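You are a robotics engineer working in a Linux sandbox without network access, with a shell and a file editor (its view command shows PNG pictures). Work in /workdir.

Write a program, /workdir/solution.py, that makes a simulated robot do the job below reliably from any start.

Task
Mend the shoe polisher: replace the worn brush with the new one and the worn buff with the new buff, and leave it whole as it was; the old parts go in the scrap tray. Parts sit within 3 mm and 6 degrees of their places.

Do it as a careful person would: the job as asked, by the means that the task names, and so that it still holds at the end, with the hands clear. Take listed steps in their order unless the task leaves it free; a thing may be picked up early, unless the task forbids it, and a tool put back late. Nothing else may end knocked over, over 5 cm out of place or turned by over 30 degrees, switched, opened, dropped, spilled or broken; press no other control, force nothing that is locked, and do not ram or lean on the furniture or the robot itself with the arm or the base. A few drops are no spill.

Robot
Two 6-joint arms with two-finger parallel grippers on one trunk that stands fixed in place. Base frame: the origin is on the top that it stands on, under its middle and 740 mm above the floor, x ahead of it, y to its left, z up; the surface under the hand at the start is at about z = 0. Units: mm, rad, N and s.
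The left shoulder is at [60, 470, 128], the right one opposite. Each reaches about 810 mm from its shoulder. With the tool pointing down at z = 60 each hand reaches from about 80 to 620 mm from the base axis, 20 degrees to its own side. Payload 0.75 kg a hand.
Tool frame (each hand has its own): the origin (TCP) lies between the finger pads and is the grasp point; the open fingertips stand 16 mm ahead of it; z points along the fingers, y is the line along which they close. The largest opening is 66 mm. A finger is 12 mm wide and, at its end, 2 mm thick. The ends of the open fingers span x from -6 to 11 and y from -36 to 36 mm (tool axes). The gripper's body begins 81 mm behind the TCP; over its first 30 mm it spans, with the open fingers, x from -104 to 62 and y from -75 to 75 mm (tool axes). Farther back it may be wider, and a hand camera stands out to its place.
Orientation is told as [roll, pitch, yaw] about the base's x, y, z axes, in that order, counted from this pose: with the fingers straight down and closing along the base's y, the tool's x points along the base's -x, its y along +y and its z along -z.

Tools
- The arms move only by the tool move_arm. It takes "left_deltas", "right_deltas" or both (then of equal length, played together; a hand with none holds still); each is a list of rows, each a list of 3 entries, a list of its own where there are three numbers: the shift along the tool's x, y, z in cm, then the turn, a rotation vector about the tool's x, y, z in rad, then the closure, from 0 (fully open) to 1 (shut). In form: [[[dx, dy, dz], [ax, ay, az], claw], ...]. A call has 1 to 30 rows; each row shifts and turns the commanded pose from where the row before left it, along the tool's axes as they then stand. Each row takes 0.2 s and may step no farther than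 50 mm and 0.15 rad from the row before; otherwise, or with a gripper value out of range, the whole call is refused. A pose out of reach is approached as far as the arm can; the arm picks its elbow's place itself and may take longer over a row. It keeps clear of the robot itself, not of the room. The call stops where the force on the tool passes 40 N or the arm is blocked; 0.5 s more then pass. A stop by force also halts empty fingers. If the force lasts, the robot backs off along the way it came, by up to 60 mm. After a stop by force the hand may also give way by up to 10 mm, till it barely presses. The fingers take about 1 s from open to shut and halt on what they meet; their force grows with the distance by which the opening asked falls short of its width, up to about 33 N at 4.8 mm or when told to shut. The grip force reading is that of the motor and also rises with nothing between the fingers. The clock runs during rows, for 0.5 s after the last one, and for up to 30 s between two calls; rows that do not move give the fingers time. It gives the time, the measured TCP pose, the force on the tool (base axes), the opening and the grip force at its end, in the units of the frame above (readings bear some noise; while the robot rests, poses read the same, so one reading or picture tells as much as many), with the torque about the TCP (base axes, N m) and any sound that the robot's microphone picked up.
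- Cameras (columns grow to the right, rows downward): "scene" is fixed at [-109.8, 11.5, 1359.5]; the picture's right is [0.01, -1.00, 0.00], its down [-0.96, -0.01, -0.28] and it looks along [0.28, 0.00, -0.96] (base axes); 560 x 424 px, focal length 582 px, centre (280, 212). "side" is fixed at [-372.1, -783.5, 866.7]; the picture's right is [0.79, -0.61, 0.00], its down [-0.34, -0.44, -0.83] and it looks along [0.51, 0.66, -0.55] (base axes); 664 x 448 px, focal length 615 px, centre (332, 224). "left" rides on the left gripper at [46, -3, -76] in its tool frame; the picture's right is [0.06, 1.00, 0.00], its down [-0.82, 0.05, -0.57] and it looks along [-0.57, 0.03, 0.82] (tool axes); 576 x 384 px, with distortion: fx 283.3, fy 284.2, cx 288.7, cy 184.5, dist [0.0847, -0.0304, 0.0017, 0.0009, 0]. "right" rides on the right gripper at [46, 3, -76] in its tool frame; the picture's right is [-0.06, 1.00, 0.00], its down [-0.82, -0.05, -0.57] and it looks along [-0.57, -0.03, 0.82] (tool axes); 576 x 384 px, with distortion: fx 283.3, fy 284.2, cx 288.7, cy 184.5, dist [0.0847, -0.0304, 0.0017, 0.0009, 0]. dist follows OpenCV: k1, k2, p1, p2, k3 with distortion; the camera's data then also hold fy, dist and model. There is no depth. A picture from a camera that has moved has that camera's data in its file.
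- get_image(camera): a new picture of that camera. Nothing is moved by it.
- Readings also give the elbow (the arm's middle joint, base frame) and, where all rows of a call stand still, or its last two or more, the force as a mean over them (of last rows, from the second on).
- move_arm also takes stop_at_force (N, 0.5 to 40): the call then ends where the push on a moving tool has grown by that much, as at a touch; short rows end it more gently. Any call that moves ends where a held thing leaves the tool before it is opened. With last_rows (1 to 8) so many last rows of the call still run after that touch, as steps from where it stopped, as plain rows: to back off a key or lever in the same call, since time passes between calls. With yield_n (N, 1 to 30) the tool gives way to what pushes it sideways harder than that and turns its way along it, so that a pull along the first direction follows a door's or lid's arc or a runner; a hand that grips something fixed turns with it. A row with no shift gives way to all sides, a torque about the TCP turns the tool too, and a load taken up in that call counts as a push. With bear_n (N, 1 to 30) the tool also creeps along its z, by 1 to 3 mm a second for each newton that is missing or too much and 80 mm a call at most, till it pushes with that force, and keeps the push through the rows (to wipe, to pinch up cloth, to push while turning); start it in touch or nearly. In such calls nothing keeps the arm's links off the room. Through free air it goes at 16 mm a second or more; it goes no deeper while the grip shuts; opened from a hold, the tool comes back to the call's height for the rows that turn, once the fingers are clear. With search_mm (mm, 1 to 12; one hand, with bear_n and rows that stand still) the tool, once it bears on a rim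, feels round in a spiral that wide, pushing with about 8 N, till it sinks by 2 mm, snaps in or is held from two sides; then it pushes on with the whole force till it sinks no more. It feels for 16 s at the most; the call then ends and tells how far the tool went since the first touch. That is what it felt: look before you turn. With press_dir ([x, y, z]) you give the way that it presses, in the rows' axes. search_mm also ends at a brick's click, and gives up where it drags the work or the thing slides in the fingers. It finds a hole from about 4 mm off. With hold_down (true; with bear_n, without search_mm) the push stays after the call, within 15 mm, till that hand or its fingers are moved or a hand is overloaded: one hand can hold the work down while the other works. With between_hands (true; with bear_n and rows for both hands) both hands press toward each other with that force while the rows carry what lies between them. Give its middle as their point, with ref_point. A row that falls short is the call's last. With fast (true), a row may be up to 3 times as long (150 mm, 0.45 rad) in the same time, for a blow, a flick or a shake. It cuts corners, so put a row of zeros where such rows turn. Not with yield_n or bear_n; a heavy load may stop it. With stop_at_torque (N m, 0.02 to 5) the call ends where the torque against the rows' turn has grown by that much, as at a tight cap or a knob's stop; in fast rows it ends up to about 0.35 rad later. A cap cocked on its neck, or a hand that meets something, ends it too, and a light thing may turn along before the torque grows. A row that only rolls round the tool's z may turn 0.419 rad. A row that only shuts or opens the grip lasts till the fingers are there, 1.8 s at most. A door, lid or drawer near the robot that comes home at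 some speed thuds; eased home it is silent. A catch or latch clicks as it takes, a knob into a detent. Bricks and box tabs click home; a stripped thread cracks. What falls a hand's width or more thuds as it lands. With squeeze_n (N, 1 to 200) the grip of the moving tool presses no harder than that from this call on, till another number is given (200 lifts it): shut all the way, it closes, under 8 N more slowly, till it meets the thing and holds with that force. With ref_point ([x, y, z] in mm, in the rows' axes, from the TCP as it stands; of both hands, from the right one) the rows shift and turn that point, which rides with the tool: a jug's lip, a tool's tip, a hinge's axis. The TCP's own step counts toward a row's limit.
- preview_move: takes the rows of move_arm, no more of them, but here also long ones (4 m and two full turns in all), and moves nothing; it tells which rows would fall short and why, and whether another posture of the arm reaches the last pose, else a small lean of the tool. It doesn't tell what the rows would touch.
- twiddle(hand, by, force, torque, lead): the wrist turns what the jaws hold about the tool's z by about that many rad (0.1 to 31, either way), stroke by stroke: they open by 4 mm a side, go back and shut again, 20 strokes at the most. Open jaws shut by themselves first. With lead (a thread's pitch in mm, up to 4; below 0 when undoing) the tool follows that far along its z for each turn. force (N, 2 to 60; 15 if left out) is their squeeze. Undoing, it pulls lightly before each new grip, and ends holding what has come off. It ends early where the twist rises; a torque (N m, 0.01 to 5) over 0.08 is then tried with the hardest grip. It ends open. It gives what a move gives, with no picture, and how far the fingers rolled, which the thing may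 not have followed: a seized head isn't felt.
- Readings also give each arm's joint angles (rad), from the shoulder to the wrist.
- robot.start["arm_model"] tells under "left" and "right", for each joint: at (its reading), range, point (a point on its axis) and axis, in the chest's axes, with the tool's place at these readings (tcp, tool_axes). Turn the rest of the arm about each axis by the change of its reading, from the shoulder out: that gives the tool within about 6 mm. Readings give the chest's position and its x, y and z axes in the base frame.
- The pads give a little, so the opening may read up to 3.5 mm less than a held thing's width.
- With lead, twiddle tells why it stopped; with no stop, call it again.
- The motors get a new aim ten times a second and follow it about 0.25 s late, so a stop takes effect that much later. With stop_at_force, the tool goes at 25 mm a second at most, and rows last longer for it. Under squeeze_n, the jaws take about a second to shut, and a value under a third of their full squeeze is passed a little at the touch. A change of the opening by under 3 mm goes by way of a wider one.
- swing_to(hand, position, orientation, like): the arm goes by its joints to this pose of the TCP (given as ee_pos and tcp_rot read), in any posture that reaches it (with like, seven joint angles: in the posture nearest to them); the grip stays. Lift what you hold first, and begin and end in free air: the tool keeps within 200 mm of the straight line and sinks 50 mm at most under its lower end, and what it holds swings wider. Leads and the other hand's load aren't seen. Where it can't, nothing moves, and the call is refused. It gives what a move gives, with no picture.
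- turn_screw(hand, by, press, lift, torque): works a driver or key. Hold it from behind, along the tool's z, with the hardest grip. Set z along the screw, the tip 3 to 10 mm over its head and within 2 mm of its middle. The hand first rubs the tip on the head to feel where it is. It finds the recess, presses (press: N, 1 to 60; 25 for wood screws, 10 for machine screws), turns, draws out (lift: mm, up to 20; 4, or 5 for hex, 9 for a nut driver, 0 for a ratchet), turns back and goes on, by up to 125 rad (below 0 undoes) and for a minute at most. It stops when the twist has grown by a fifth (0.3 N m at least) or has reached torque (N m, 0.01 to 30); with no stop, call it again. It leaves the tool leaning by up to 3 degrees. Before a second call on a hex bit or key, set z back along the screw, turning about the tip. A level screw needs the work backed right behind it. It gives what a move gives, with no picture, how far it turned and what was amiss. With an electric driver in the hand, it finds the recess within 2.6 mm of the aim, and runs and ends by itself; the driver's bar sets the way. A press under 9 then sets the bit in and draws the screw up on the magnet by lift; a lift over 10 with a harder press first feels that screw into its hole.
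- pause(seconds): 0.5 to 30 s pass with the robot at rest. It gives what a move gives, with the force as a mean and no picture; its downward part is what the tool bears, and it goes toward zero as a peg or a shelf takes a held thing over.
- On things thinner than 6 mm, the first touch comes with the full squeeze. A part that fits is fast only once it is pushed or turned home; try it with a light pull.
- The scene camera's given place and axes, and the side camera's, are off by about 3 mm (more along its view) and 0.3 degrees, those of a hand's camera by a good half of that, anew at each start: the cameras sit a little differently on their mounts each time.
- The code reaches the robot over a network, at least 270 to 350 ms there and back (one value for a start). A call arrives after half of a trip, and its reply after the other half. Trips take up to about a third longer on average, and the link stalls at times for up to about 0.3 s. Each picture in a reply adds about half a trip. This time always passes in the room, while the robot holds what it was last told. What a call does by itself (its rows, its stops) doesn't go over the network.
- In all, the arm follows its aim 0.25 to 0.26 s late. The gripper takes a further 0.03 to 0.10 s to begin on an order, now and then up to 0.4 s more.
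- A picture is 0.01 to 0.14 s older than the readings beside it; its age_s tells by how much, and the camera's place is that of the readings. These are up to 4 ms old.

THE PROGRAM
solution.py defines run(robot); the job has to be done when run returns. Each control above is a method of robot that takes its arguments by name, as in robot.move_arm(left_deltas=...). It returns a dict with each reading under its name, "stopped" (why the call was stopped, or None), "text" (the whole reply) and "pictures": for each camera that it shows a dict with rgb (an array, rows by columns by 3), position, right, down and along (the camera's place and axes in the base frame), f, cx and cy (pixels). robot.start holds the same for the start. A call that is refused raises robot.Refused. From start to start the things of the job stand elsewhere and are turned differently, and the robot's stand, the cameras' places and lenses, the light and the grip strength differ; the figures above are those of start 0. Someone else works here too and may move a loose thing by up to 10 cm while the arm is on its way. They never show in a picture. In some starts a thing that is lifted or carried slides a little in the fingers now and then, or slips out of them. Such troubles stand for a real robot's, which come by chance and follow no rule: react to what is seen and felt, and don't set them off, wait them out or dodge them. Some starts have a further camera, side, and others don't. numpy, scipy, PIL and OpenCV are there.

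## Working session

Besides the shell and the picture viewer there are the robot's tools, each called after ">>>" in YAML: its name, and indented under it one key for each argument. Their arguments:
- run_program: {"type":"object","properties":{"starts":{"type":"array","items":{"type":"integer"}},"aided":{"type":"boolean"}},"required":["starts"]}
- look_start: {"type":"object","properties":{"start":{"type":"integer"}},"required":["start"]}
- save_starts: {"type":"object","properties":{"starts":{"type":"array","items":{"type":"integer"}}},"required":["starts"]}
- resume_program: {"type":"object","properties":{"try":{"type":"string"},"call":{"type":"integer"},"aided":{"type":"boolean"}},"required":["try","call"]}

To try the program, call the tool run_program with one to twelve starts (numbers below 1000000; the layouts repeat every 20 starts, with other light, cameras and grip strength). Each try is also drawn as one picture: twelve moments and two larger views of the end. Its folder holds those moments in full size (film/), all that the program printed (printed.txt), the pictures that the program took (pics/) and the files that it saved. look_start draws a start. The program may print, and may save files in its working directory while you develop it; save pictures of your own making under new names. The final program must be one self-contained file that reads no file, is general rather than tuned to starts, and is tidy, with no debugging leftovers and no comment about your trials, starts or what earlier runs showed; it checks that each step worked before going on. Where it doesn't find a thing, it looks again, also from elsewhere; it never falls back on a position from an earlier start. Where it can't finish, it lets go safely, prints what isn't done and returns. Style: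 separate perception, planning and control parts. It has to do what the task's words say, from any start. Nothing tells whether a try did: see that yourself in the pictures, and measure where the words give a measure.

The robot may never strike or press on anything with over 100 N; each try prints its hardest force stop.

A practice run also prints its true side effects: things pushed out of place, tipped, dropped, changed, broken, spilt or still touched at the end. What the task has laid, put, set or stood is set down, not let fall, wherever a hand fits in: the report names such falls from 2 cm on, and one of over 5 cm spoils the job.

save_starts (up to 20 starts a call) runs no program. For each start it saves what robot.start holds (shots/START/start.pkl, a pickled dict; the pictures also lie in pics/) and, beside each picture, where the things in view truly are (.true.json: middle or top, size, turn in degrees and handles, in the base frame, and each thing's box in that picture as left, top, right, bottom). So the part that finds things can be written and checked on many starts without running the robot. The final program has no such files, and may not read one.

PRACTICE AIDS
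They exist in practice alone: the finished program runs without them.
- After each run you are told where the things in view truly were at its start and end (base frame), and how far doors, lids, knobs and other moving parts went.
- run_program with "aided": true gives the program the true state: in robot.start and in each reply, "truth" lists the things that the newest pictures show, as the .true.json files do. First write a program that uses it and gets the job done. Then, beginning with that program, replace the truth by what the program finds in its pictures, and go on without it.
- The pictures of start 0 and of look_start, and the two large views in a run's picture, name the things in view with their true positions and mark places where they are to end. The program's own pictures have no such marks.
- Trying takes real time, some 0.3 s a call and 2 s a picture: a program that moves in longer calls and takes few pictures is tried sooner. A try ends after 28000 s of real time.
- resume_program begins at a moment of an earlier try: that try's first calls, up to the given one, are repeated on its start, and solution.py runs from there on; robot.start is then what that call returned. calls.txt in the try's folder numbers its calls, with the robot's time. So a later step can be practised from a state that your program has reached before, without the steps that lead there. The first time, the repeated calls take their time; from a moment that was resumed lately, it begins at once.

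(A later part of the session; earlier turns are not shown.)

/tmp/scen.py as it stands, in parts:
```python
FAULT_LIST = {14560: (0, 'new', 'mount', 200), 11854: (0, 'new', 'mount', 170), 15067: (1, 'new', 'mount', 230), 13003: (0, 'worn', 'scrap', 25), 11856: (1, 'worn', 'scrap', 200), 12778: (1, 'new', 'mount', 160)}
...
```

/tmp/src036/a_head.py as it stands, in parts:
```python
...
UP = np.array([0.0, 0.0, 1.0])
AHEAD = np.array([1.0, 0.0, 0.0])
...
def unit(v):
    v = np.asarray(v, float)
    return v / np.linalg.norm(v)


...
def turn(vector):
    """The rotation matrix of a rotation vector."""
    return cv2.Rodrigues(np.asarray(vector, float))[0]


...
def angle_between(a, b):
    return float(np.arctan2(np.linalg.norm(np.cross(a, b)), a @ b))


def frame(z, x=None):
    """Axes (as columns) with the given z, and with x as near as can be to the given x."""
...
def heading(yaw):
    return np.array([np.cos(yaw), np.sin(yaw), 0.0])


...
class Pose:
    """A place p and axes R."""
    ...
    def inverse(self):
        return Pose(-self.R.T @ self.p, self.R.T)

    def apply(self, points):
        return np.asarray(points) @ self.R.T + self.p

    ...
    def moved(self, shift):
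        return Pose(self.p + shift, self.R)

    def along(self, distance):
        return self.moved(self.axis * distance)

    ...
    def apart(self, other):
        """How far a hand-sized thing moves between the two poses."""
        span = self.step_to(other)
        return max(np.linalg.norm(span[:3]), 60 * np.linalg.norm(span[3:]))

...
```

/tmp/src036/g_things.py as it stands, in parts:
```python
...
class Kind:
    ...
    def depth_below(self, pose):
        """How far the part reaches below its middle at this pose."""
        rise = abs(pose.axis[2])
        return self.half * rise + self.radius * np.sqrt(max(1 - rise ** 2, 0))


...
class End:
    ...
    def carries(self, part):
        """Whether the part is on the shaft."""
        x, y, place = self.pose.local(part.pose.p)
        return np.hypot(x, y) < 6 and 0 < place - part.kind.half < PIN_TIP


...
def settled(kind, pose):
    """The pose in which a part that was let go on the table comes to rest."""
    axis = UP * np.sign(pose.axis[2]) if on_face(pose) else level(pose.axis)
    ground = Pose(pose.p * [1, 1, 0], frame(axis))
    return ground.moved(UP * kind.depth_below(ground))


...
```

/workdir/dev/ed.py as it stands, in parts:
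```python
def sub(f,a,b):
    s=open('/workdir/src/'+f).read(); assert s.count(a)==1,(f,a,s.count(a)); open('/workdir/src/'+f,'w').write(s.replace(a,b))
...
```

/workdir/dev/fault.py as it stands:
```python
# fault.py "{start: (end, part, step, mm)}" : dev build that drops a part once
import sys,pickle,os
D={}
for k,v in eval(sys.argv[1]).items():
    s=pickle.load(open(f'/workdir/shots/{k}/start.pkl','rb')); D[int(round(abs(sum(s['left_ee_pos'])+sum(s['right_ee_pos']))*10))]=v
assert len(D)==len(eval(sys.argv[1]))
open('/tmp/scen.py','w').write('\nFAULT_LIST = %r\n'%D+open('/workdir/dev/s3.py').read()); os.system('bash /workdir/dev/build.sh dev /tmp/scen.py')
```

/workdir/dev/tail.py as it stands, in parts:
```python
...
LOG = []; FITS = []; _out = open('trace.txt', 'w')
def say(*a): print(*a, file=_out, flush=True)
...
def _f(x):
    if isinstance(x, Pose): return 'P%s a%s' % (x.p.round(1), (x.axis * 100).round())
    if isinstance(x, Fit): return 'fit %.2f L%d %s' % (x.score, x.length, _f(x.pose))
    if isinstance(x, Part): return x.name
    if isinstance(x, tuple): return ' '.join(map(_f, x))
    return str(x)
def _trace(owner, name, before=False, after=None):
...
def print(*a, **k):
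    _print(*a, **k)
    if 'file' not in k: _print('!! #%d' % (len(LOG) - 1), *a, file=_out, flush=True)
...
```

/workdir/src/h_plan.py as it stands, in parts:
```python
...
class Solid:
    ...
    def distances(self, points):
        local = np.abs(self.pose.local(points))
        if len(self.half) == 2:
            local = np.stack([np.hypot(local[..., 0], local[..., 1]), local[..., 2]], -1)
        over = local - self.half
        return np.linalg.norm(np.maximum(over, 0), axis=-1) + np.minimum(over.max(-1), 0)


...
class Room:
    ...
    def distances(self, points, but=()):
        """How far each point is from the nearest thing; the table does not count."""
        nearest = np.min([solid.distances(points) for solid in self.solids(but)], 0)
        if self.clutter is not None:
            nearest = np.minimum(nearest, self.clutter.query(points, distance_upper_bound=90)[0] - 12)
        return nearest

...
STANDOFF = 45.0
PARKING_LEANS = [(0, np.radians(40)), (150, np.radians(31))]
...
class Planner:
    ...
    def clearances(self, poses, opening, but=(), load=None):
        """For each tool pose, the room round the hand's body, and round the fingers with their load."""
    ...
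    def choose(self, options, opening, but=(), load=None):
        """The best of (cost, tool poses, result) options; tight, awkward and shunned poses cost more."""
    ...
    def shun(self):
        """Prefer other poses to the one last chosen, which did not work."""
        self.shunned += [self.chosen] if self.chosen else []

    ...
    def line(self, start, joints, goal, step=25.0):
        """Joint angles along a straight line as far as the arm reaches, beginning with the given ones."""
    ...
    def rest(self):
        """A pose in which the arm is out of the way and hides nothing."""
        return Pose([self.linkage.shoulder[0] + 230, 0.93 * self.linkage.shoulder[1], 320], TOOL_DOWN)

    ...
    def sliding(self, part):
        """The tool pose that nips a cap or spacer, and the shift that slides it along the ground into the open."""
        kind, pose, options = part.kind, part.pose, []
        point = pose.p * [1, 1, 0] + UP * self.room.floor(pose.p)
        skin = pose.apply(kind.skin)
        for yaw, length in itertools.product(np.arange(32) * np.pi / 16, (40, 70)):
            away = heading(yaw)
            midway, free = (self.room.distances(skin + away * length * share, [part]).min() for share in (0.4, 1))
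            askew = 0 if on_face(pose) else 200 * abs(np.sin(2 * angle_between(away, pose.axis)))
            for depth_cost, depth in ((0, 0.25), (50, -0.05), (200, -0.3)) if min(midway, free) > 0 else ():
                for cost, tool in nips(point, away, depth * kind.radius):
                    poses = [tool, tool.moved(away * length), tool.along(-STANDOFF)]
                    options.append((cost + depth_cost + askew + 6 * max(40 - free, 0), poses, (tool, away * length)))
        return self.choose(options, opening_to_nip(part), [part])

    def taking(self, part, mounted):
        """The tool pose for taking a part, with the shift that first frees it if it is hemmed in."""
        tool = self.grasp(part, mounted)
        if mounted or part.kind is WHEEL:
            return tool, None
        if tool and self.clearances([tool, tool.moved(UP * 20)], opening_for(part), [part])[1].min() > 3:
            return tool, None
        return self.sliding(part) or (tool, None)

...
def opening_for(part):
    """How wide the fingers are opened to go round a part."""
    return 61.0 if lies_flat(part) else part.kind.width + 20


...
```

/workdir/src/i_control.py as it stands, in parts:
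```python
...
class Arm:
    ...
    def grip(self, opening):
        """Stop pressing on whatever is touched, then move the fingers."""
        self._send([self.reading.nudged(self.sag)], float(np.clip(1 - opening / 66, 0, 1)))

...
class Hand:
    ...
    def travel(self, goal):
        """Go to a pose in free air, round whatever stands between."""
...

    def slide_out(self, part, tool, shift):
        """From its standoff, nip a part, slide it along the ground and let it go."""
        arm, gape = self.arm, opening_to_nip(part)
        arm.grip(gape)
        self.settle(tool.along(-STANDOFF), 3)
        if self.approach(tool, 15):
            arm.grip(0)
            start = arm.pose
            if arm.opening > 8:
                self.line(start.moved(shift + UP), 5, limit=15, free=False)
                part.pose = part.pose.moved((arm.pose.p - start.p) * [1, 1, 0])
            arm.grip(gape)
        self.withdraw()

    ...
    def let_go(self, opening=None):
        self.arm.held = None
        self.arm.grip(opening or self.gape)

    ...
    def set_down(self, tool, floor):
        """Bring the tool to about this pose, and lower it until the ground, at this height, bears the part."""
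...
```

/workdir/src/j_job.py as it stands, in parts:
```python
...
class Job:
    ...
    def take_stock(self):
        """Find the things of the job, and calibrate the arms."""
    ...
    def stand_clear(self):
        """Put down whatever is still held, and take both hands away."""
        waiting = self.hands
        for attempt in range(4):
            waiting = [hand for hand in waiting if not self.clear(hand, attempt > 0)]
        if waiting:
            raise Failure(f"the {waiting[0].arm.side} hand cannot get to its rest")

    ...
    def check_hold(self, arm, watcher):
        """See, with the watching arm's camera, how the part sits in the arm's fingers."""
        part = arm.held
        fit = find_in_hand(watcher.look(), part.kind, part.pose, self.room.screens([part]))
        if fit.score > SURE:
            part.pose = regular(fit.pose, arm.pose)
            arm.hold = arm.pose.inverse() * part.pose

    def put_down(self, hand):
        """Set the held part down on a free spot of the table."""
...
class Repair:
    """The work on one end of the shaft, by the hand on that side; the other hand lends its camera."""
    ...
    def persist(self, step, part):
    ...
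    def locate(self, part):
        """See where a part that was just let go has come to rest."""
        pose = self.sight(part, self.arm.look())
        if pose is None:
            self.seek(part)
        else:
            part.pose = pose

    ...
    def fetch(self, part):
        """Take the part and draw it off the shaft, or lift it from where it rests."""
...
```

```bash
cd /workdir && python3 - <<'E'
import sys
sys.path.insert(0,'dev')
from ed import sub
f='h_plan.py'
sub(f,"np.arange(32) * np.pi / 16, (40, 70)):","np.arange(32) * np.pi / 16, (40, 70, 110)):")
sub(f,'''            midway, free = (self.room.distances(skin + away * length * share, [part]).min() for share in (0.4, 1))
''','''            room = self.room.distances(np.array([skin + away * step for step in range(10, length + 1, 10)]), [part])
''')
sub(f,'''            for depth_cost, depth in ((0, 0.25), (50, -0.05), (200, -0.3)) if min(midway, free) > 0 else ():
''','''            way_cost = askew + length + 6 * max(70 - room[-1].min(), 0)
            for depth_cost, depth in ((0, 0.25), (50, -0.05), (200, -0.3)) if room.min() > -2 else ():
''')
sub(f,"options.append((cost + depth_cost + askew + 6 * max(40 - free, 0), poses, (tool, away * length)))","options.append((cost + depth_cost + way_cost, poses, (tool, away * length)))")
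sub(f,'''        if tool and self.clearances([tool, tool.moved(UP * 20)], opening_for(part), [part])[1].min() > 3:
            return tool, None
''','''        if tool and all(tool.apart(pose) > 5 for pose in self.shunned):
            if self.clearances([tool, tool.moved(UP * 20)], opening_for(part), [part])[1].min() > 3:
                return tool, None
''')
E
bash dev/build.sh
cat > dev/s6.py <<'E'


def plant(job, rep, part, x, s, lying):
    hand, arm, plan, end, kind = rep.hand, rep.arm, rep.plan, rep.end, part.kind
    target = end.pose.along(s).p * [1, 1, 0] + AHEAD * x
    def at(p): return Pose(p + UP * kind.half, np.eye(3)) if lying is None else Pose(p + UP * kind.radius, frame(heading(np.radians(lying))))
    old = part.pose; part.pose = at(target); got = plan.sliding(part); part.pose = old
    if got is None: say('no way to plant'); return False
    nip, shift = got
    for _ in range(5):
        try: rep.fetch(part); break
        except Mishap as m: say('plant fetch', m); plan.shun()
    options = []; slant = angle_between(-UP, arm.hold.axis)
    for more in (0, 30, 60, 90):
        spot = target + shift + unit(shift) * more
        tips = [min(lean - slant, 0) for _, lean in PARKING_LEANS] if lying is None else [-np.pi / 2]
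        yaws = np.arange(24) * np.pi / 12 if lying is None else np.radians([lying, lying + 180])
        for tip, yaw in itertools.product(tips, yaws):
            pose = Pose(spot, turn(UP * yaw) @ turn([0, tip, 0])); tool = pose.moved(UP * kind.depth_below(pose)) * arm.hold.inverse()
            options.append((5 * more, [tool, tool.along(-STANDOFF).moved(UP * 10), tool.moved(UP * 25)], tool))
    tool = plan.choose(options, opening_for(part), [part], arm.hold.apply(kind.skin))
    if tool is None: say('no way to set down'); job.put_down(hand); return False
    hand.travel(tool.moved(UP * 25)); job.check_hold(arm, arm); hand.set_down(tool, 0.0); hand.let_go()
    part.pose = settled(kind, part.pose); hand.line(arm.pose.along(-STANDOFF).moved(UP * 10)); rep.locate(part)
    arm.grip(66); hand.travel(nip.moved((part.pose.p - target) * [1, 1, 0]).along(-STANDOFF)); rep.locate(part)
    back = (target - part.pose.p) * [1, 1, 0]
    hand.slide_out(part, nip.moved(-back), back)
    job.rest(hand)
    for t in job.robot.get_image(camera='scene').get('truth') or []:
        if 'centre' in t and part.name.split()[-1] in t['name'] and t['centre'][2] < 50: say('   truth', t['name'], (np.array(t['centre']) - end.pose.p).round(), 'yaw', t['yaw'], 'tilt', t.get('tilt'))
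    part.pose = end.pose.along(215).moved(UP * 20 - AHEAD * 50); part.lost = part.dropped = True; plan.shunned = []
    return True
def scenario(robot):
    job = Job(robot); job.take_stock()
    n = int(round(abs(sum(robot.start['left_ee_pos']) + sum(robot.start['right_ee_pos'])) * 10))
    e, targets = FAULT_LIST[n]; end = job.ends[e]; rep = Repair(job, end)
    for step, part in ((rep.make_way, end.new), (rep.park, end.cap), (rep.park, end.spacer), (rep.make_way, end.new), (rep.scrap, end.worn), (rep.mount, end.new)): rep.persist(step, part)
    for name, x, s, lying in targets:
        part = getattr(end, name)
        if name == 'cap' and not end.carries(end.spacer): rep.persist(rep.mount, end.spacer)
        say('PLANT', name, x, s, lying)
        try:
            if not plant(job, rep, part, x, s, lying): print('NOT PLANTED', name, x, s, lying); continue
        except Mishap as m: print('PLANT MISHAP', m); continue
        say('PLANTED')
        try: rep.persist(rep.mount, part); print('OK', name, x, s, lying)
        except Failure as m: print('FAILED', name, x, s, lying, m); break
    job.stand_clear()
_trace(Hand, 'slide_out', after=lambda r, s, part, tool, shift: say('    slid #%d' % (len(LOG) - 1), _f(tool), 'x_up %.1f' % tool.R[2, 0], shift.round(), '->', _f(part.pose)))
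_run = scenario
E
sed 's/s3.py/s6.py/' dev/fault.py > dev/plant.py
python3 dev/plant.py "{19:(1,[('spacer',-44,104,None),('spacer',-12,125,None),('spacer',30,125,None),('cap',-20,125,None),('cap',-10,140,90)]), 2:(0,[('spacer',0,140,None),('spacer',-30,110,None),('cap',20,120,0),('cap',-30,100,None)]), 6:(1,[('spacer',20,110,None),('spacer',-86,30,None),('cap',-30,110,45),('cap',0,150,None)]), 13:(0,[('spacer',-20,140,None),('spacer',45,100,None),('cap',-84,40,90),('cap',0,130,0)])}"
```

```text
2196 solution.py
2323 solution.py
```

>>> run_program:
  starts: [19,2,6,13]
  aided: true

```text
start 19: the program ran to its end; ended at 612 s after 283 calls; force stops 0; side effects: none; picture: runs/038_start19/film.png
truly, at the start (base frame, mm): new brush middle [346.0, 264.0, 63.0], turned 37.0 degrees; shaft spacer middle [285.0, 70.0, 95.0], turned 90.0 degrees; new buff middle [307.0, -325.0, 63.0], turned 23.0 degrees; shaft spacer middle [285.0, -220.0, 95.0], turned -90.0 degrees; end cap middle [285.0, 90.0, 95.0], turned 90.0 degrees; end cap middle [285.0, -240.0, 95.0], turned 90.0 degrees; worn brush middle [285.0, 44.0, 95.0], turned 90.0 degrees; worn buff middle [285.0, -194.0, 95.0], turned -90.0 degrees; scrap tray top [430.0, 10.0, 4.0], turned 102.0 degrees; wheel cradle middle [307.0, -325.0, 13.0], turned -67.0 degrees; scrap tray middle [430.0, 10.0, 15.0], turned 102.0 degrees; wheel cradle middle [346.0, 264.0, 13.0], turned -53.0 degrees; leaflet middle [634.0, -75.0, 133.0], turned -90.0 degrees; shoe nozzle middle [351.0, 435.0, 43.0], turned -90.0 degrees
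truly, at the end (base frame, mm): new brush middle [346.0, 264.0, 63.0], turned 37.0 degrees; shaft spacer middle [285.0, 70.0, 95.0], turned 90.0 degrees; new buff middle [285.0, -194.0, 95.0], turned -180.0 degrees; shaft spacer middle [285.0, -219.0, 95.0], turned 0.0 degrees; end cap middle [285.0, 90.0, 95.0], turned 90.0 degrees; end cap middle [176.0, -226.0, 12.0], turned -23.0 degrees; worn brush middle [285.0, 44.0, 95.0], turned 90.0 degrees; worn buff middle [449.0, -66.0, 22.0], turned 80.0 degrees; scrap tray top [430.0, 10.0, 4.0], turned 102.0 degrees; shoe nozzle middle [351.0, 435.0, 43.0], turned -90.0 degrees; shoe nozzle middle [351.0, 515.0, 43.0], turned -90.0 degrees; long air tube middle [460.0, 515.0, 70.0], turned -90.0 degrees; scent cartridge middle [245.0, 515.0, 20.0], turned -90.0 degrees; timer knob middle [245.0, 435.0, 9.0], turned -90.0 degrees; short air tube middle [460.0, 435.0, 45.0], turned -90.0 degrees; wheel cradle middle [310.0, -335.0, 13.0], turned -67.0 degrees
PLANT MISHAP the buff spacer slipped out of the fingers
OK spacer -12 125 None
PLANT MISHAP there is no free route
PLANT MISHAP there is no free route
NOT PLANTED cap -10 140 90

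start 2: the program ran to its end; ended at 573 s after 261 calls; force stops 0; side effects: none; picture: runs/038_start2/film.png
truly, at the start (base frame, mm): new brush middle [349.0, 215.0, 63.0], turned -23.0 degrees; shaft spacer middle [235.0, 120.0, 95.0], turned 90.0 degrees; new buff middle [355.0, -244.0, 63.0], turned -13.0 degrees; shaft spacer middle [235.0, -170.0, 95.0], turned -90.0 degrees; end cap middle [235.0, 140.0, 95.0], turned 90.0 degrees; end cap middle [235.0, -190.0, 95.0], turned 90.0 degrees; worn brush middle [235.0, 94.0, 95.0], turned 90.0 degrees; worn buff middle [235.0, -144.0, 95.0], turned -90.0 degrees; scrap tray top [405.0, -25.0, 4.0], turned -90.0 degrees; wheel cradle middle [349.0, 215.0, 13.0], turned -113.0 degrees; scrap tray middle [405.0, -25.0, 15.0], turned -90.0 degrees; wheel cradle middle [355.0, -244.0, 13.0], turned -103.0 degrees; leaflet middle [586.0, -39.0, 133.0], turned -90.0 degrees; shoe nozzle middle [301.0, 485.0, 43.0], turned -90.0 degrees
truly, at the end (base frame, mm): new brush middle [235.0, 94.0, 95.0], turned 180.0 degrees; shaft spacer middle [48.0, 254.0, 7.0], turned -30.0 degrees; new buff middle [355.0, -244.0, 63.0], turned -13.0 degrees; shaft spacer middle [235.0, -170.0, 95.0], turned -90.0 degrees; end cap middle [100.0, 152.0, 12.0], turned 61.0 degrees; end cap middle [235.0, -190.0, 95.0], turned 90.0 degrees; worn brush middle [405.0, -85.0, 22.0], turned 91.0 degrees; worn buff middle [235.0, -144.0, 95.0], turned -90.0 degrees; scrap tray top [405.0, -25.0, 4.0], turned -90.0 degrees; shoe nozzle middle [301.0, 485.0, 43.0], turned -90.0 degrees; shoe nozzle middle [301.0, 565.0, 43.0], turned -90.0 degrees; short air tube middle [410.0, 485.0, 45.0], turned -90.0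 degrees; long air tube middle [410.0, 565.0, 70.0], turned -90.0 degrees; timer knob middle [195.0, 485.0, 9.0], turned -90.0 degrees; scent cartridge middle [195.0, 565.0, 20.0], turned -90.0 degrees; wheel cradle middle [355.0, -244.0, 13.0], turned -103.0 degrees
Trying again: the brush spacer was hemmed in.
OK spacer 0 140 None
Trying again: the brush spacer was hemmed in.
Trying again: there is no free route.
Trying again: there is no free route.
Trying again: there is no free route.
Trying again: there is no free route.
Trying again: there is no free route.
Trying again: there is no free route.
Trying again: there is no free route.
Trying again: there is no free route.
FAILED spacer -30 110 None the brush spacer could not be handled
The left hand is not yet clear: there is no free route.

start 6: the program ran to its end; ended at 629 s after 274 calls; force stops 0; side effects: none; picture: runs/038_start6/film.png
truly, at the start (base frame, mm): new brush middle [360.0, 342.0, 63.0], turned 1.0 degrees; shaft spacer middle [285.0, 120.0, 95.0], turned 90.0 degrees; new buff middle [425.0, -354.0, 63.0], turned 29.0 degrees; shaft spacer middle [285.0, -170.0, 95.0], turned -90.0 degrees; end cap middle [285.0, 140.0, 95.0], turned 90.0 degrees; end cap middle [285.0, -190.0, 95.0], turned 90.0 degrees; worn brush middle [285.0, 94.0, 95.0], turned 90.0 degrees; worn buff middle [285.0, -144.0, 95.0], turned -90.0 degrees; scrap tray top [439.0, -125.0, 4.0], turned -86.0 degrees; scrap tray middle [439.0, -125.0, 15.0], turned -86.0 degrees; wheel cradle middle [360.0, 342.0, 13.0], turned -89.0 degrees; wheel cradle middle [425.0, -354.0, 13.0], turned -61.0 degrees; leaflet middle [637.0, -37.0, 133.0], turned -91.0 degrees
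truly, at the end (base frame, mm): new brush middle [360.0, 342.0, 63.0], turned 1.0 degrees; shaft spacer middle [285.0, 120.0, 95.0], turned 90.0 degrees; new buff middle [285.0, -144.0, 95.0], turned 0.0 degrees; shaft spacer middle [285.0, -169.0, 95.0], turned 0.0 degrees; end cap middle [285.0, 140.0, 95.0], turned 90.0 degrees; end cap middle [285.0, -190.0, 95.0], turned -180.0 degrees; worn brush middle [285.0, 94.0, 95.0], turned 90.0 degrees; worn buff middle [438.0, -58.0, 22.0], turned 92.0 degrees; scrap tray top [443.0, -122.0, 4.0], turned -86.0 degrees; shoe nozzle middle [351.0, 485.0, 43.0], turned -90.0 degrees; shoe nozzle middle [351.0, 565.0, 43.0], turned -90.0 degrees; timer knob middle [245.0, 485.0, 9.0], turned -90.0 degrees; short air tube middle [460.0, 485.0, 45.0], turned -90.0 degrees; long air tube middle [460.0, 565.0, 70.0], turned -90.0 degrees; scent cartridge middle [245.0, 565.0, 20.0], turned -90.0 degrees; wheel cradle middle [360.0, 342.0, 13.0], turned -89.0 degrees
PLANT MISHAP something lies under the buff spacer
OK spacer -86 30 None
NOT PLANTED cap -30 110 45
OK cap 0 150 None

start 13: the program ran to its end; ended at 411 s after 173 calls; force stops 0; side effects: none; picture: runs/038_start13/film.png
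truly, at the start (base frame, mm): new brush middle [262.0, 226.0, 63.0], turned 19.0 degrees; shaft spacer middle [235.0, 70.0, 95.0], turned 90.0 degrees; new buff middle [322.0, -363.0, 63.0], turned 38.0 degrees; shaft spacer middle [235.0, -220.0, 95.0], turned -90.0 degrees; end cap middle [235.0, 90.0, 95.0], turned 90.0 degrees; end cap middle [235.0, -240.0, 95.0], turned 90.0 degrees; worn brush middle [235.0, 44.0, 95.0], turned 90.0 degrees; worn buff middle [235.0, -194.0, 95.0], turned -90.0 degrees; scrap tray top [405.0, -75.0, 4.0], turned -90.0 degrees; wheel cradle middle [262.0, 226.0, 13.0], turned -71.0 degrees; scrap tray middle [405.0, -75.0, 15.0], turned -90.0 degrees; wheel cradle middle [322.0, -363.0, 13.0], turned -52.0 degrees; leaflet middle [591.0, -128.0, 133.0], turned -91.0 degrees; shoe nozzle middle [301.0, 435.0, 43.0], turned -90.0 degrees
truly, at the end (base frame, mm): new brush middle [235.0, 44.0, 95.0], turned 0.0 degrees; shaft spacer middle [278.0, 55.0, 7.0], turned 121.0 degrees; new buff middle [322.0, -363.0, 63.0], turned 38.0 degrees; shaft spacer middle [235.0, -220.0, 95.0], turned -90.0 degrees; end cap middle [46.0, 155.0, 12.0], turned 150.0 degrees; end cap middle [235.0, -240.0, 95.0], turned 90.0 degrees; worn brush middle [407.0, -1.0, 22.0], turned 91.0 degrees; worn buff middle [235.0, -194.0, 95.0], turned -90.0 degrees; scrap tray top [405.0, -75.0, 4.0], turned -90.0 degrees; shoe nozzle middle [301.0, 435.0, 43.0], turned -90.0 degrees; shoe nozzle middle [301.0, 515.0, 43.0], turned -90.0 degrees; long air tube middle [410.0, 515.0, 70.0], turned -90.0 degrees; short air tube middle [410.0, 435.0, 45.0], turned -90.0 degrees; wheel cradle middle [322.0, -363.0, 13.0], turned -52.0 degrees; scent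 cartridge middle [195.0, 515.0, 20.0], turned -90.0 degrees; timer knob middle [195.0, 435.0, 9.0], turned -90.0 degrees
Trying again: no pose was found that the arm can take.
Trying again: no pose was found that the arm can take.
Trying again: no pose was found that the arm can take.
Trying again: no pose was found that the arm can take.
Trying again: no pose was found that the arm can take.
Trying again: no pose was found that the arm can take.
Trying again: no pose was found that the arm can take.
Trying again: no pose was found that the arm can take.
Trying again: no pose was found that the arm can take.
FAILED spacer -20 140 None the brush spacer could not be handled
```

```bash
cd /workdir && for s in 19 2 6 13; do echo "=== $s"; sed -n '/^PLANT /,$p' runs/038_start$s/trace.txt | grep -v "lim 15 F.*w [0-9.]* $\|lim 8 F.*w [0-9.]* $\|lim 12 F.*w [0-9.]* $\|lim 30 F\|^#.* mount\|Trying again: there is no free\|Trying again: no pose" | cut -c1-170 | head -48; done
```

```text
=== 19
PLANT spacer -44 104 None
    rest #134 fit 0.87 L450 P[  46.8 -219.6    7.3] a[  0.  -1. 100.] d[0.2 0.2 0.3] 0.6deg
    closed #139 buff spacer w 41.2 miss [ 0.1 -0.4  0.7] q [ 1.9  0.2  2.3 -0.5  1.1 -0.6]
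      #141 r lim None F [1.1, -0.4, 0.3] w 0.0 ['stopped in row 1 (right hand): the held thing left the tool']
!! #141 PLANT MISHAP the buff spacer slipped out of the fingers
PLANT spacer -12 125 None
#142 seek buff spacer
    strays #144 fit 0.67 L288 P[  49.3 -217.9    7.2] a[ -0.  -1. 100.] fit 0.67 L286 P[  49.3 -217.9    7.2] a[ -0.  -1. 100.] fit 0.67 L286 P[  49.3 -217.9    7.2] a[ -
    rest #146 fit 0.62 L750 P[  49.2 -217.9    7.7] a[ -0.  -0. 100.] d[-0.1 -0.   0.5] 0.3deg
    confirm True P[  49.3 -217.9    7.2] a[ -0.  -1. 100.]
    rest #148 fit 0.86 L462 P[  48.1 -218.     7.4] a[ -0.  -0. 100.] d[-1.1 -0.1 -0.3] 0.1deg
    closed #153 buff spacer w 41.2 miss [ 0.3 -0.7  0.5] q [ 1.9  0.2  2.2 -0.5  1.1 -0.6]
    hand #156 fit 0.88 L416 P[ 223.1 -247.3   30.2] a[  1.   0. 100.] d[-0.6 -0.4 -0.9] 0.1deg
    set_down P[ 223.8 -244.8    6.8] a[ -0.  -1. 100.] gap -0.3 q [ 1.3 -0.1  2.6 -1.1  0.5 -1.4]
    rest #161 fit 0.86 L427 P[ 224.2 -245.2    7.9] a[  0.   0. 100.] d[ 0.4 -0.4  0.9] 0.3deg
    rest #165 fit 0.48 L408 P[ 224.9 -244.5    7.6] a[ -1.  -0. 100.] d[ 0.7  0.6 -0.3] 0.6deg
      #170 r lim 15 F [0.8, 1.2, -2.0] w 50.0 ['stopped in row 4 (right hand): FORCE']
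    slid #171 P[ 213.5 -256.    20.1] a[ 53.  53. -67.] x_up -0.7 [48. 48. -0.] -> P[ 224.9 -244.5    7.6] a[ -1.  -0. 100.]
   truth shaft spacer [ -61. -178.  -88.] yaw 40.0 tilt 0
PLANTED
#175 seek buff spacer
    strays #177 fit 0.65 L273 P[ 225.1 -245.1    7.1] a[ -0.  -1. 100.] fit 0.65 L273 P[ 225.1 -245.1    7.1] a[ -0.  -1. 100.] fit 0.57 L220 P[ 277.  -319.2   21. ] a[-4
    rest #179 fit 0.61 L737 P[ 225.  -244.7    7.2] a[ -0.  -0. 100.] d[-0.1  0.4  0.1] 0.2deg
    confirm True P[ 225.1 -245.1    7.1] a[ -0.  -1. 100.]
    rest #181 fit 0.76 L507 P[ 224.  -244.8    7.2] a[ -1.  -0. 100.] d[-1.  -0.1  0. ] 0.3deg
    closed #185 buff spacer w 41.6 miss [ 1.1 -0.6  0.9] q [ 1.5  0.   2.6 -1.2  0.8 -0.8]
    hand #189 fit 0.66 L412 P[ 286.2 -259.5  107.4] a[  -0. -100.   -0.] d[-0.6  0.3  0.2] 0.4deg
    pushed True [ 0.1 -0.4 -0.1] sag [  3.4  -1.2  -1.  -30.2 -12.1   0.1]
    shaft #201 fit 0.73 L495 P[ 285.  -215.8   94.9] a[   0. -100.    1.] d[-0.5  0.2 -0.4] 0.3deg
!! #201 OK spacer -12 125 None
PLANT spacer 30 125 None
    shaft #204 fit 0.70 L483 P[ 285.2 -215.5   95.1] a[   0. -100.    0.] d[-0.3 -0.  -0.6] 0.1deg
    closed #209 buff spacer w 42.0 miss [-0.6 -0.1  0.4] q [ 0.6 -0.1  2.3  0.5  0.8 -1.4]
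!! #210 PLANT MISHAP there is no free route
    hand #212 fit 0.56 L558 P[ 284.3 -257.7  107.9] a[  -0. -100.   -0.] d[-0.5 -0.4 -0.3] 0.1deg
    pushed True [-0.5 -0.2 -0.9] sag [  4.    1.9  -2.6 -27.5 -12.2   2.4]
    shaft #222 fit 0.71 L497 P[ 285.3 -215.5   95. ] a[   0. -100.    0.] d[-0.4 -0.2 -0.7] 0.0deg
PLANT cap -20 125 None
    rest #225 fit 0.82 L201 P[ 172.1 -241.8   10.5] a[ -2.   1. 100.] d[ 2.   2.1 -0.8] 0.8deg
    closed #230 buff cap w 27.0 miss [-0.2 -0.7  0.4] q [ 1.5  0.1  2.4 -0.7  1.  -0.8]
    hand #233 fit 0.90 L164 P[ 155.8 -194.8   35.7] a[ -0.   0. 100.] d[ 0.  -0.2 -1.2] 0.1deg
    set_down P[ 155.  -197.8   10. ] a[  0.   1. 100.] gap -2.1 q [ 1.5  0.3  2.1 -0.5  1.2 -0.7]
    rest #238 fit 0.80 L195 P[ 154.6 -197.6   10.9] a[ -1.   1. 100.] d[-0.4  0.2 -1.1] 1.0deg
    rest #242 fit 0.66 L230 P[ 156.9 -197.6   11.3] a[ -2.   1. 100.] d[2.4 0.  0.3] 0.4deg
    slid #251 P[ 149.  -197.6   19.4] a[ 82.  -0. -57.] x_up -0.8 [108.   1.  -0.] -> P[ 265.  -195.8   11.3] a[ -2.   1. 100.]
!! #251 PLANT MISHAP there is no free route
PLANT cap -10 140 90
    rest #253 fit 0.58 L233 P[ 264.  -195.    11.4] a[ -2.   0. 100.] d[-1.1  0.9  0.1] 0.2deg
=== 2
PLANT spacer 0 140 None
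    rest #127 fit 0.86 L445 P[180.7 252.5   7.4] a[ -1.  -0. 100.] d[ 0.5 -0.9  0.4] 0.6deg
    closed #133 brush spacer w 41.6 miss [ 0.6 -0.1  0.3] q [ 0.7 -0.   2.5  0.7  0.9  0.9]
    hand #136 fit 0.83 L423 P[217.6 221.6  30.2] a[  0.   0. 100.] d[-0.3 -1.1 -0.1] 0.3deg
    set_down P[218.1 220.8   7.3] a[  0.   0. 100.] gap 0.2 q [0.7 0.  2.4 0.8 0.8 1.1]
    rest #141 fit 0.85 L423 P[218.2 220.3   7.3] a[ -0.  -0. 100.] d[ 0.1 -0.5  0.3] 0.3deg
    rest #144 fit 0.74 L506 P[217.7 220.5   7. ] a[ -0.   0. 100.] d[-0.5  0.2 -0.2] 0.5deg
    slid #155 P[215.1 233.9  16.8] a[ 13. -63. -77.] x_up 0.6 [  20. -106.   -0.] -> P[238.3 113.    7. ] a[ -0.   0. 100.]
   truth shaft spacer [  0. 138. -88.] yaw -167.0 tilt 0
PLANTED
#158 seek brush spacer
    strays #160 fit 0.54 L219 P[241.2 111.2   7. ] a[  0.  -0. 100.] fit 0.54 L219 P[241.2 111.2   7. ] a[  0.  -0. 100.] fit 0.46 L139 P[443.2 -33.3  25. ] a[74. 68.  0.
    rest #162 fit 0.50 L594 P[241.  111.2   7.2] a[  0.  -0. 100.] d[-0.2  0.   0.2] 0.2deg
    confirm True P[241.2 111.2   7. ] a[  0.  -0. 100.]
    rest #165 fit 0.49 L467 P[241.2 112.1   7.2] a[  1.   0. 100.] d[0.3 0.9 0.1] 0.3deg
    slid #172 P[238.6 125.5  16.9] a[ 12. -63. -76.] x_up 0.6 [-14.  69.   0.] -> P[227.  180.8   7.2] a[  1.   0. 100.]
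!! #172 Trying again: the brush spacer was hemmed in.
    rest #175 fit 0.86 L454 P[227.3 181.2   7.5] a[ -0.  -0. 100.] d[0.3 0.4 0.2] 0.5deg
    closed #179 brush spacer w 41.2 miss [-0.2  0.4  0.5] q [0.8 0.1 2.3 0.8 0.7 1.3]
    hand #183 fit 0.71 L425 P[237.4 158.2 109.6] a[  1. 100.   0.] d[ 0.2  0.5 -1.2] 0.3deg
    pushed True [ 0.2  0.1 -1.1] sag [ 2.1  1.7  3.4 -8.  -0.1  0.8]
    shaft #191 fit 0.86 L451 P[237.9 119.2  95.1] a[ -0. 100.  -1.] d[-0.  -0.1  0.2] 0.4deg
!! #191 OK spacer 0 140 None
PLANT spacer -30 110 None
    shaft #194 fit 0.80 L499 P[237.8 118.4  95. ] a[ -0. 100.   0.] d[-0.1 -0.2 -0.6] 0.3deg
    closed #199 brush spacer w 42.4 miss [ 0.6 -0.  -0.6] q [ 0.9 -0.1  2.2  0.5  0.7 -1. ]
    hand #202 fit 0.51 L566 P[179.7 106.5  41. ] a[ 33. -10.  94.] d[-0.4  0.5  0.2] 0.4deg
    set_down P[176.1 104.5  14. ] a[33. -9. 94.] gap 0.2 q [ 1.6  0.2  2.2 -1.   0.8 -1. ]
    rest #207 fit 0.73 L461 P[175.9 104.3   7.1] a[ -0.   0. 100.] d[-0.2 -0.2  0.1] 0.3deg
    rest #211 fit 0.48 L414 P[176.6 103.1   7.2] a[ -0.   0. 100.] d[ 0.7 -1.2  0. ] 0.1deg
    slid #220 P[163.2 112.1  20.1] a[ 62. -41. -67.] x_up -0.7 [ 31. -19.  -0.] -> P[208.1  84.4   7.2] a[ -0.   0. 100.]
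   truth shaft spacer [-34. 111. -88.] yaw -55.0 tilt 0
PLANTED
#224 seek brush spacer
    strays #226 fit 0.43 L122 P[200.5 -10.9  21. ] a[100.  -2.   0.] fit 0.41 L165 P[186.2 -42.1  20.9] a[-99.  15.  -0.] fit 0.40 L194 P[207.2  84.    7.1] a[ -0.   0. 1
    strays #228 fit 0.58 L282 P[207.4  83.5   7. ] a[  0.   0. 100.] fit 0.58 L282 P[207.4  83.4   7. ] a[  0.   0. 100.] fit 0.52 L196 P[308.  269.4  21. ] a[ -3. 100.  
    rest #230 fit 0.55 L540 P[207.1  83.9   7.3] a[  0.   0. 100.] d[-0.3  0.4  0.3] 0.1deg
    confirm True P[207.4  83.5   7. ] a[  0.   0. 100.]
    rest #232 fit 0.65 L448 P[207.1  84.9   7.2] a[ -1.   0. 100.] d[-0.   1.  -0.1] 0.4deg
    slid #242 P[189.6  92.1  16.6] a[ 60. -25. -76.] x_up 0.6 [-37.  15.   0.] -> P[176.1 101.1   7.2] a[ -1.   0. 100.]
!! #242 Trying again: the brush spacer was hemmed in.
    rest #245 fit 0.74 L504 P[176.2 101.2   7.1] a[ -1.   0. 100.] d[ 0.1  0.1 -0.1] 0.1deg
    closed #251 brush spacer w 41.0 miss [-1.  -1.4  0.4] q [ 1.6  0.2  2.2 -1.1  0.7 -1.1]
!! #252 FAILED spacer -30 110 None the brush spacer could not be handled
!! #252 The left hand is not yet clear: there is no free route.
    hand #255 fit 0.87 L411 P[ 49.  254.4  29.8] a[ -1.  -0. 100.] d[ 0.6  0.1 -1. ] 0.2deg
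    set_down P[ 51.  254.7   7.2] a[  0.  -0. 100.] gap 0.1 q [ 2.1  0.1  2.4 -0.6  1.1 -0.6]
real 654
=== 6
PLANT spacer 20 110 None
    rest #122 fit 0.87 L385 P[  45.3 -173.6    7. ] a[ -1.  -0. 100.] d[0.  0.  0.1] 0.0deg
    closed #129 buff spacer w 41.0 miss [0.3 0.3 0.5] q [ 1.9  0.2  2.2 -0.6  1.  -0.8]
    hand #134 fit 0.86 L403 P[ 348.8 -182.3   32.5] a[  2.  -1. 100.] d[ 0.6  0.3 -0.6] 0.0deg
      #135 r lim 8 F [-0.3, -0.6, -0.6] w 41.0 ['stopped in row 4 (right hand): FORCE']
      #136 r lim 8 F [0.6, -1.1, -0.6] w 41.0 ['stopped in row 3 (right hand): FORCE']
!! #137 PLANT MISHAP something lies under the buff spacer
PLANT spacer -86 30 None
    hand #140 fit 0.81 L402 P[ 108.5 -113.    24.4] a[ -6.  -1. 100.] d[-0.3 -0.2 -2. ] 1.0deg
    set_down P[ 109.1 -113.8    7.3] a[ -2.  -1. 100.] gap -0.0 q [ 1.7  0.2  2.2 -0.8  0.7 -1.4]
    rest #145 fit 0.86 L386 P[ 109.  -113.9    7.1] a[  1.   1. 100.] d[-0.1 -0.   0.1] 0.8deg
    rest #148 fit 0.77 L515 P[ 109.4 -113.8    7. ] a[ -0.  -0. 100.] d[ 0.4  0.1 -0.1] 0.8deg
    slid #158 P[  98.  -121.4   16.8] a[ 53.  36. -77.] x_up 0.6 [88. 61. -0.] -> P[196.6 -53.9   7. ] a[ -0.  -0. 100.]
   truth shaft spacer [-86. -32. -88.] yaw 60.0 tilt 0
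PLANTED
#162 seek buff spacer
    strays #164 fit 0.54 L119 P[ 453.  -101.9   25. ] a[-58.  81.   0.] fit 0.46 L58 P[391.5 -97.6  21. ] a[-69.  72.   0.] fit 0.41 L40 P[ 272.6 -111.8   21. ] a[67. 74.
    strays #166 fit 0.38 L48 P[258.7 -75.9  21. ] a[ -7. 100.  -0.] fit 0.38 L221 P[407.  -89.8  25. ] a[  8. 100.  -0.] fit 0.34 L226 P[367.4 -99.6  21. ] a[100.  -4.  -
    strays #168 fit 0.56 L208 P[195.6 -53.8   6.9] a[ -0.   0. 100.] fit 0.56 L208 P[195.6 -53.9   7. ] a[ -0.  -0. 100.] fit 0.56 L208 P[195.6 -54.1   7.1] a[ -0.   0. 1
    rest #170 fit 0.62 L578 P[195.3 -53.7   6.8] a[ -0.   0. 100.] d[-0.3  0.2 -0.1] 0.1deg
    confirm True P[195.6 -53.8   6.9] a[ -0.   0. 100.]
    rest #172 fit 0.86 L387 P[195.4 -53.5   7. ] a[ -0.   0. 100.] d[0.1 0.2 0.2] 0.0deg
    closed #181 buff spacer w 41.0 miss [ 0.7 -1.5 -0.6] q [ 1.4  0.4  1.8 -0.4  0.9 -1.5]
    hand #185 fit 0.67 L481 P[ 283.6 -208.4  112.2] a[   0. -100.   -1.] d[ 0.5 -0.1 -0.2] 0.4deg
    pushed True [-0.9  0.1 -0.5] sag [  0.1  -0.8   1.  -14.1 -13.2   4.1]
    shaft #197 fit 0.83 L382 P[ 283.5 -167.7   94.6] a[   0. -100.   -0.] d[-0.4  0.5 -0.4] 0.1deg
!! #197 OK spacer -86 30 None
PLANT cap -30 110 45
    rest #201 fit 0.85 L199 P[ 150.3 -226.9   10.8] a[ -1.   1. 100.] d[ 0.4 -0.3 -0.8] 1.1deg
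    closed #207 buff cap w 27.2 miss [-0.7 -1.2 -0.5] q [ 1.5  0.2  2.2 -0.4  1.2 -0.6]
no way to set down
    hand #210 fit 0.90 L161 P[ 173.8 -226.7   36.5] a[ -0.  -1. 100.] d[ 0.  -0.  -0.3] 0.0deg
    set_down P[ 174.5 -225.2   10.9] a[ -0.   1. 100.] gap -1.2 q [ 1.5  0.   2.5 -0.8  0.8 -1. ]
!! #214 NOT PLANTED cap -30 110 45
PLANT cap 0 150 None
    rest #217 fit 0.85 L203 P[ 174.8 -225.5   10.8] a[ -2.   0. 100.] d[ 0.2 -0.4 -1.2] 0.9deg
    closed #221 buff cap w 27.0 miss [-0.4 -0.8  0.3] q [ 1.5  0.   2.5 -0.8  0.8 -1. ]
    hand #226 fit 0.91 L155 P[ 282.3 -243.9   34.6] a[  1.  -1. 100.] d[ 0.7 -0.  -1.4] 0.0deg
    set_down P[ 282.5 -243.3   11.3] a[  0.   0. 100.] gap -0.8 q [0.5 0.  2.4 0.9 0.6 1.3]
    rest #231 fit 0.77 L182 P[ 283.5 -245.    11. ] a[  0.  -2. 100.] d[ 1.  -1.7 -1. ] 1.0deg
    rest #234 fit 0.72 L219 P[ 283.6 -244.9   10.5] a[ -0.  -2. 100.] d[ 0.2 -0.  -0.5] 0.1deg
    slid #242 P[ 283.6 -254.    16.8] a[  0.  64. -77.] x_up 0.6 [ 0. 72. -0.] -> P[ 284.1 -172.9   10.5] a[ -0.  -2. 100.]
   truth end cap [   2. -152.  -83.] yaw -74.0 tilt 0
PLANTED
#245 seek buff cap
    strays #247 fit 0.79 L98 P[ 284.1 -173.    11.8] a[ -0.  -0. 100.] fit 0.79 L98 P[ 284.1 -173.    11.8] a[ -0.  -0. 100.] fit 0.65 L100 P[ 283.4 -174.6   13.9] a[58. 
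    rest #249 fit 0.78 L264 P[ 284.2 -172.4   11.1] a[ -1.  -1. 100.] d[ 0.1  0.7 -0.7] 0.4deg
    confirm True P[ 284.1 -173.    11.8] a[ -0.  -0. 100.]
=== 13
PLANT spacer -20 140 None
    rest #123 fit 0.85 L447 P[ 95.8 256.7   7.9] a[  0.  -0. 100.] d[-0.4  0.4  0.4] 0.5deg
    closed #129 brush spacer w 41.2 miss [-0.1  0.3 -0.3] q [ 1.8  0.   2.4 -0.5  1.  -0.7]
    hand #132 fit 0.87 L431 P[153.1 106.   31.1] a[  0.  -1. 100.] d[ 0.2 -0.1 -1.3] 0.1deg
    set_down P[153.5 103.6   6.6] a[ -0.  -0. 100.] gap -0.5 q [ 1.5  0.2  2.2 -0.8  0.6 -1.5]
    rest #137 fit 0.85 L439 P[153.4 103.3   7.6] a[ -0.   0. 100.] d[-0.1 -0.3  0.6] 0.2deg
    rest #141 fit 0.55 L479 P[154.  103.8   7.3] a[ -0.  -0. 100.] d[ 0.6  0.5 -0.3] 0.2deg
    slid #150 P[150.1 106.4  20.1] a[ 62. -41. -67.] x_up -0.7 [ 58. -39.  -0.] -> P[210.7  65.3   7.3] a[ -0.  -0. 100.]
   truth shaft spacer [-16. 142. -88.] yaw 127.0 tilt 0
PLANTED
#153 seek brush spacer
    strays #155 fit 0.51 L230 P[211.2  66.4   7. ] a[  0.  -0. 100.] fit 0.51 L230 P[211.1  66.4   7. ] a[  0.  -0. 100.] fit 0.43 L157 P[176.1 -75.5  21. ] a[100.   2.  
    rest #157 fit 0.49 L609 P[211.1  66.    7. ] a[  0.  -0. 100.] d[-0.1 -0.4  0. ] 0.2deg
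    confirm True P[211.2  66.4   7. ] a[  0.  -0. 100.]
    rest #159 fit 0.00 L0 P[211.1  66.    7. ] a[  0.  -0. 100.] d[0. 0. 0.] 0.0deg
#159 seek brush spacer
    strays #161 fit 0.73 L129 P[185.1  -4.5  21. ] a[100.   0.   1.] fit 0.65 L157 P[178.4 -67.   21. ] a[100.  -1.  -0.] fit 0.52 L223 P[274.1  54.    7. ] a[  0.  -0. 1
    rest #163 fit 0.63 L125 P[185.2 -21.2  21. ] a[100.   2.   0.] d[-0.  16.7  0.1] 0.8deg
    confirm True P[185.1  -4.5  21. ] a[100.   0.   1.]
!! #171 FAILED spacer -20 140 None the brush spacer could not be handled
real 482
```

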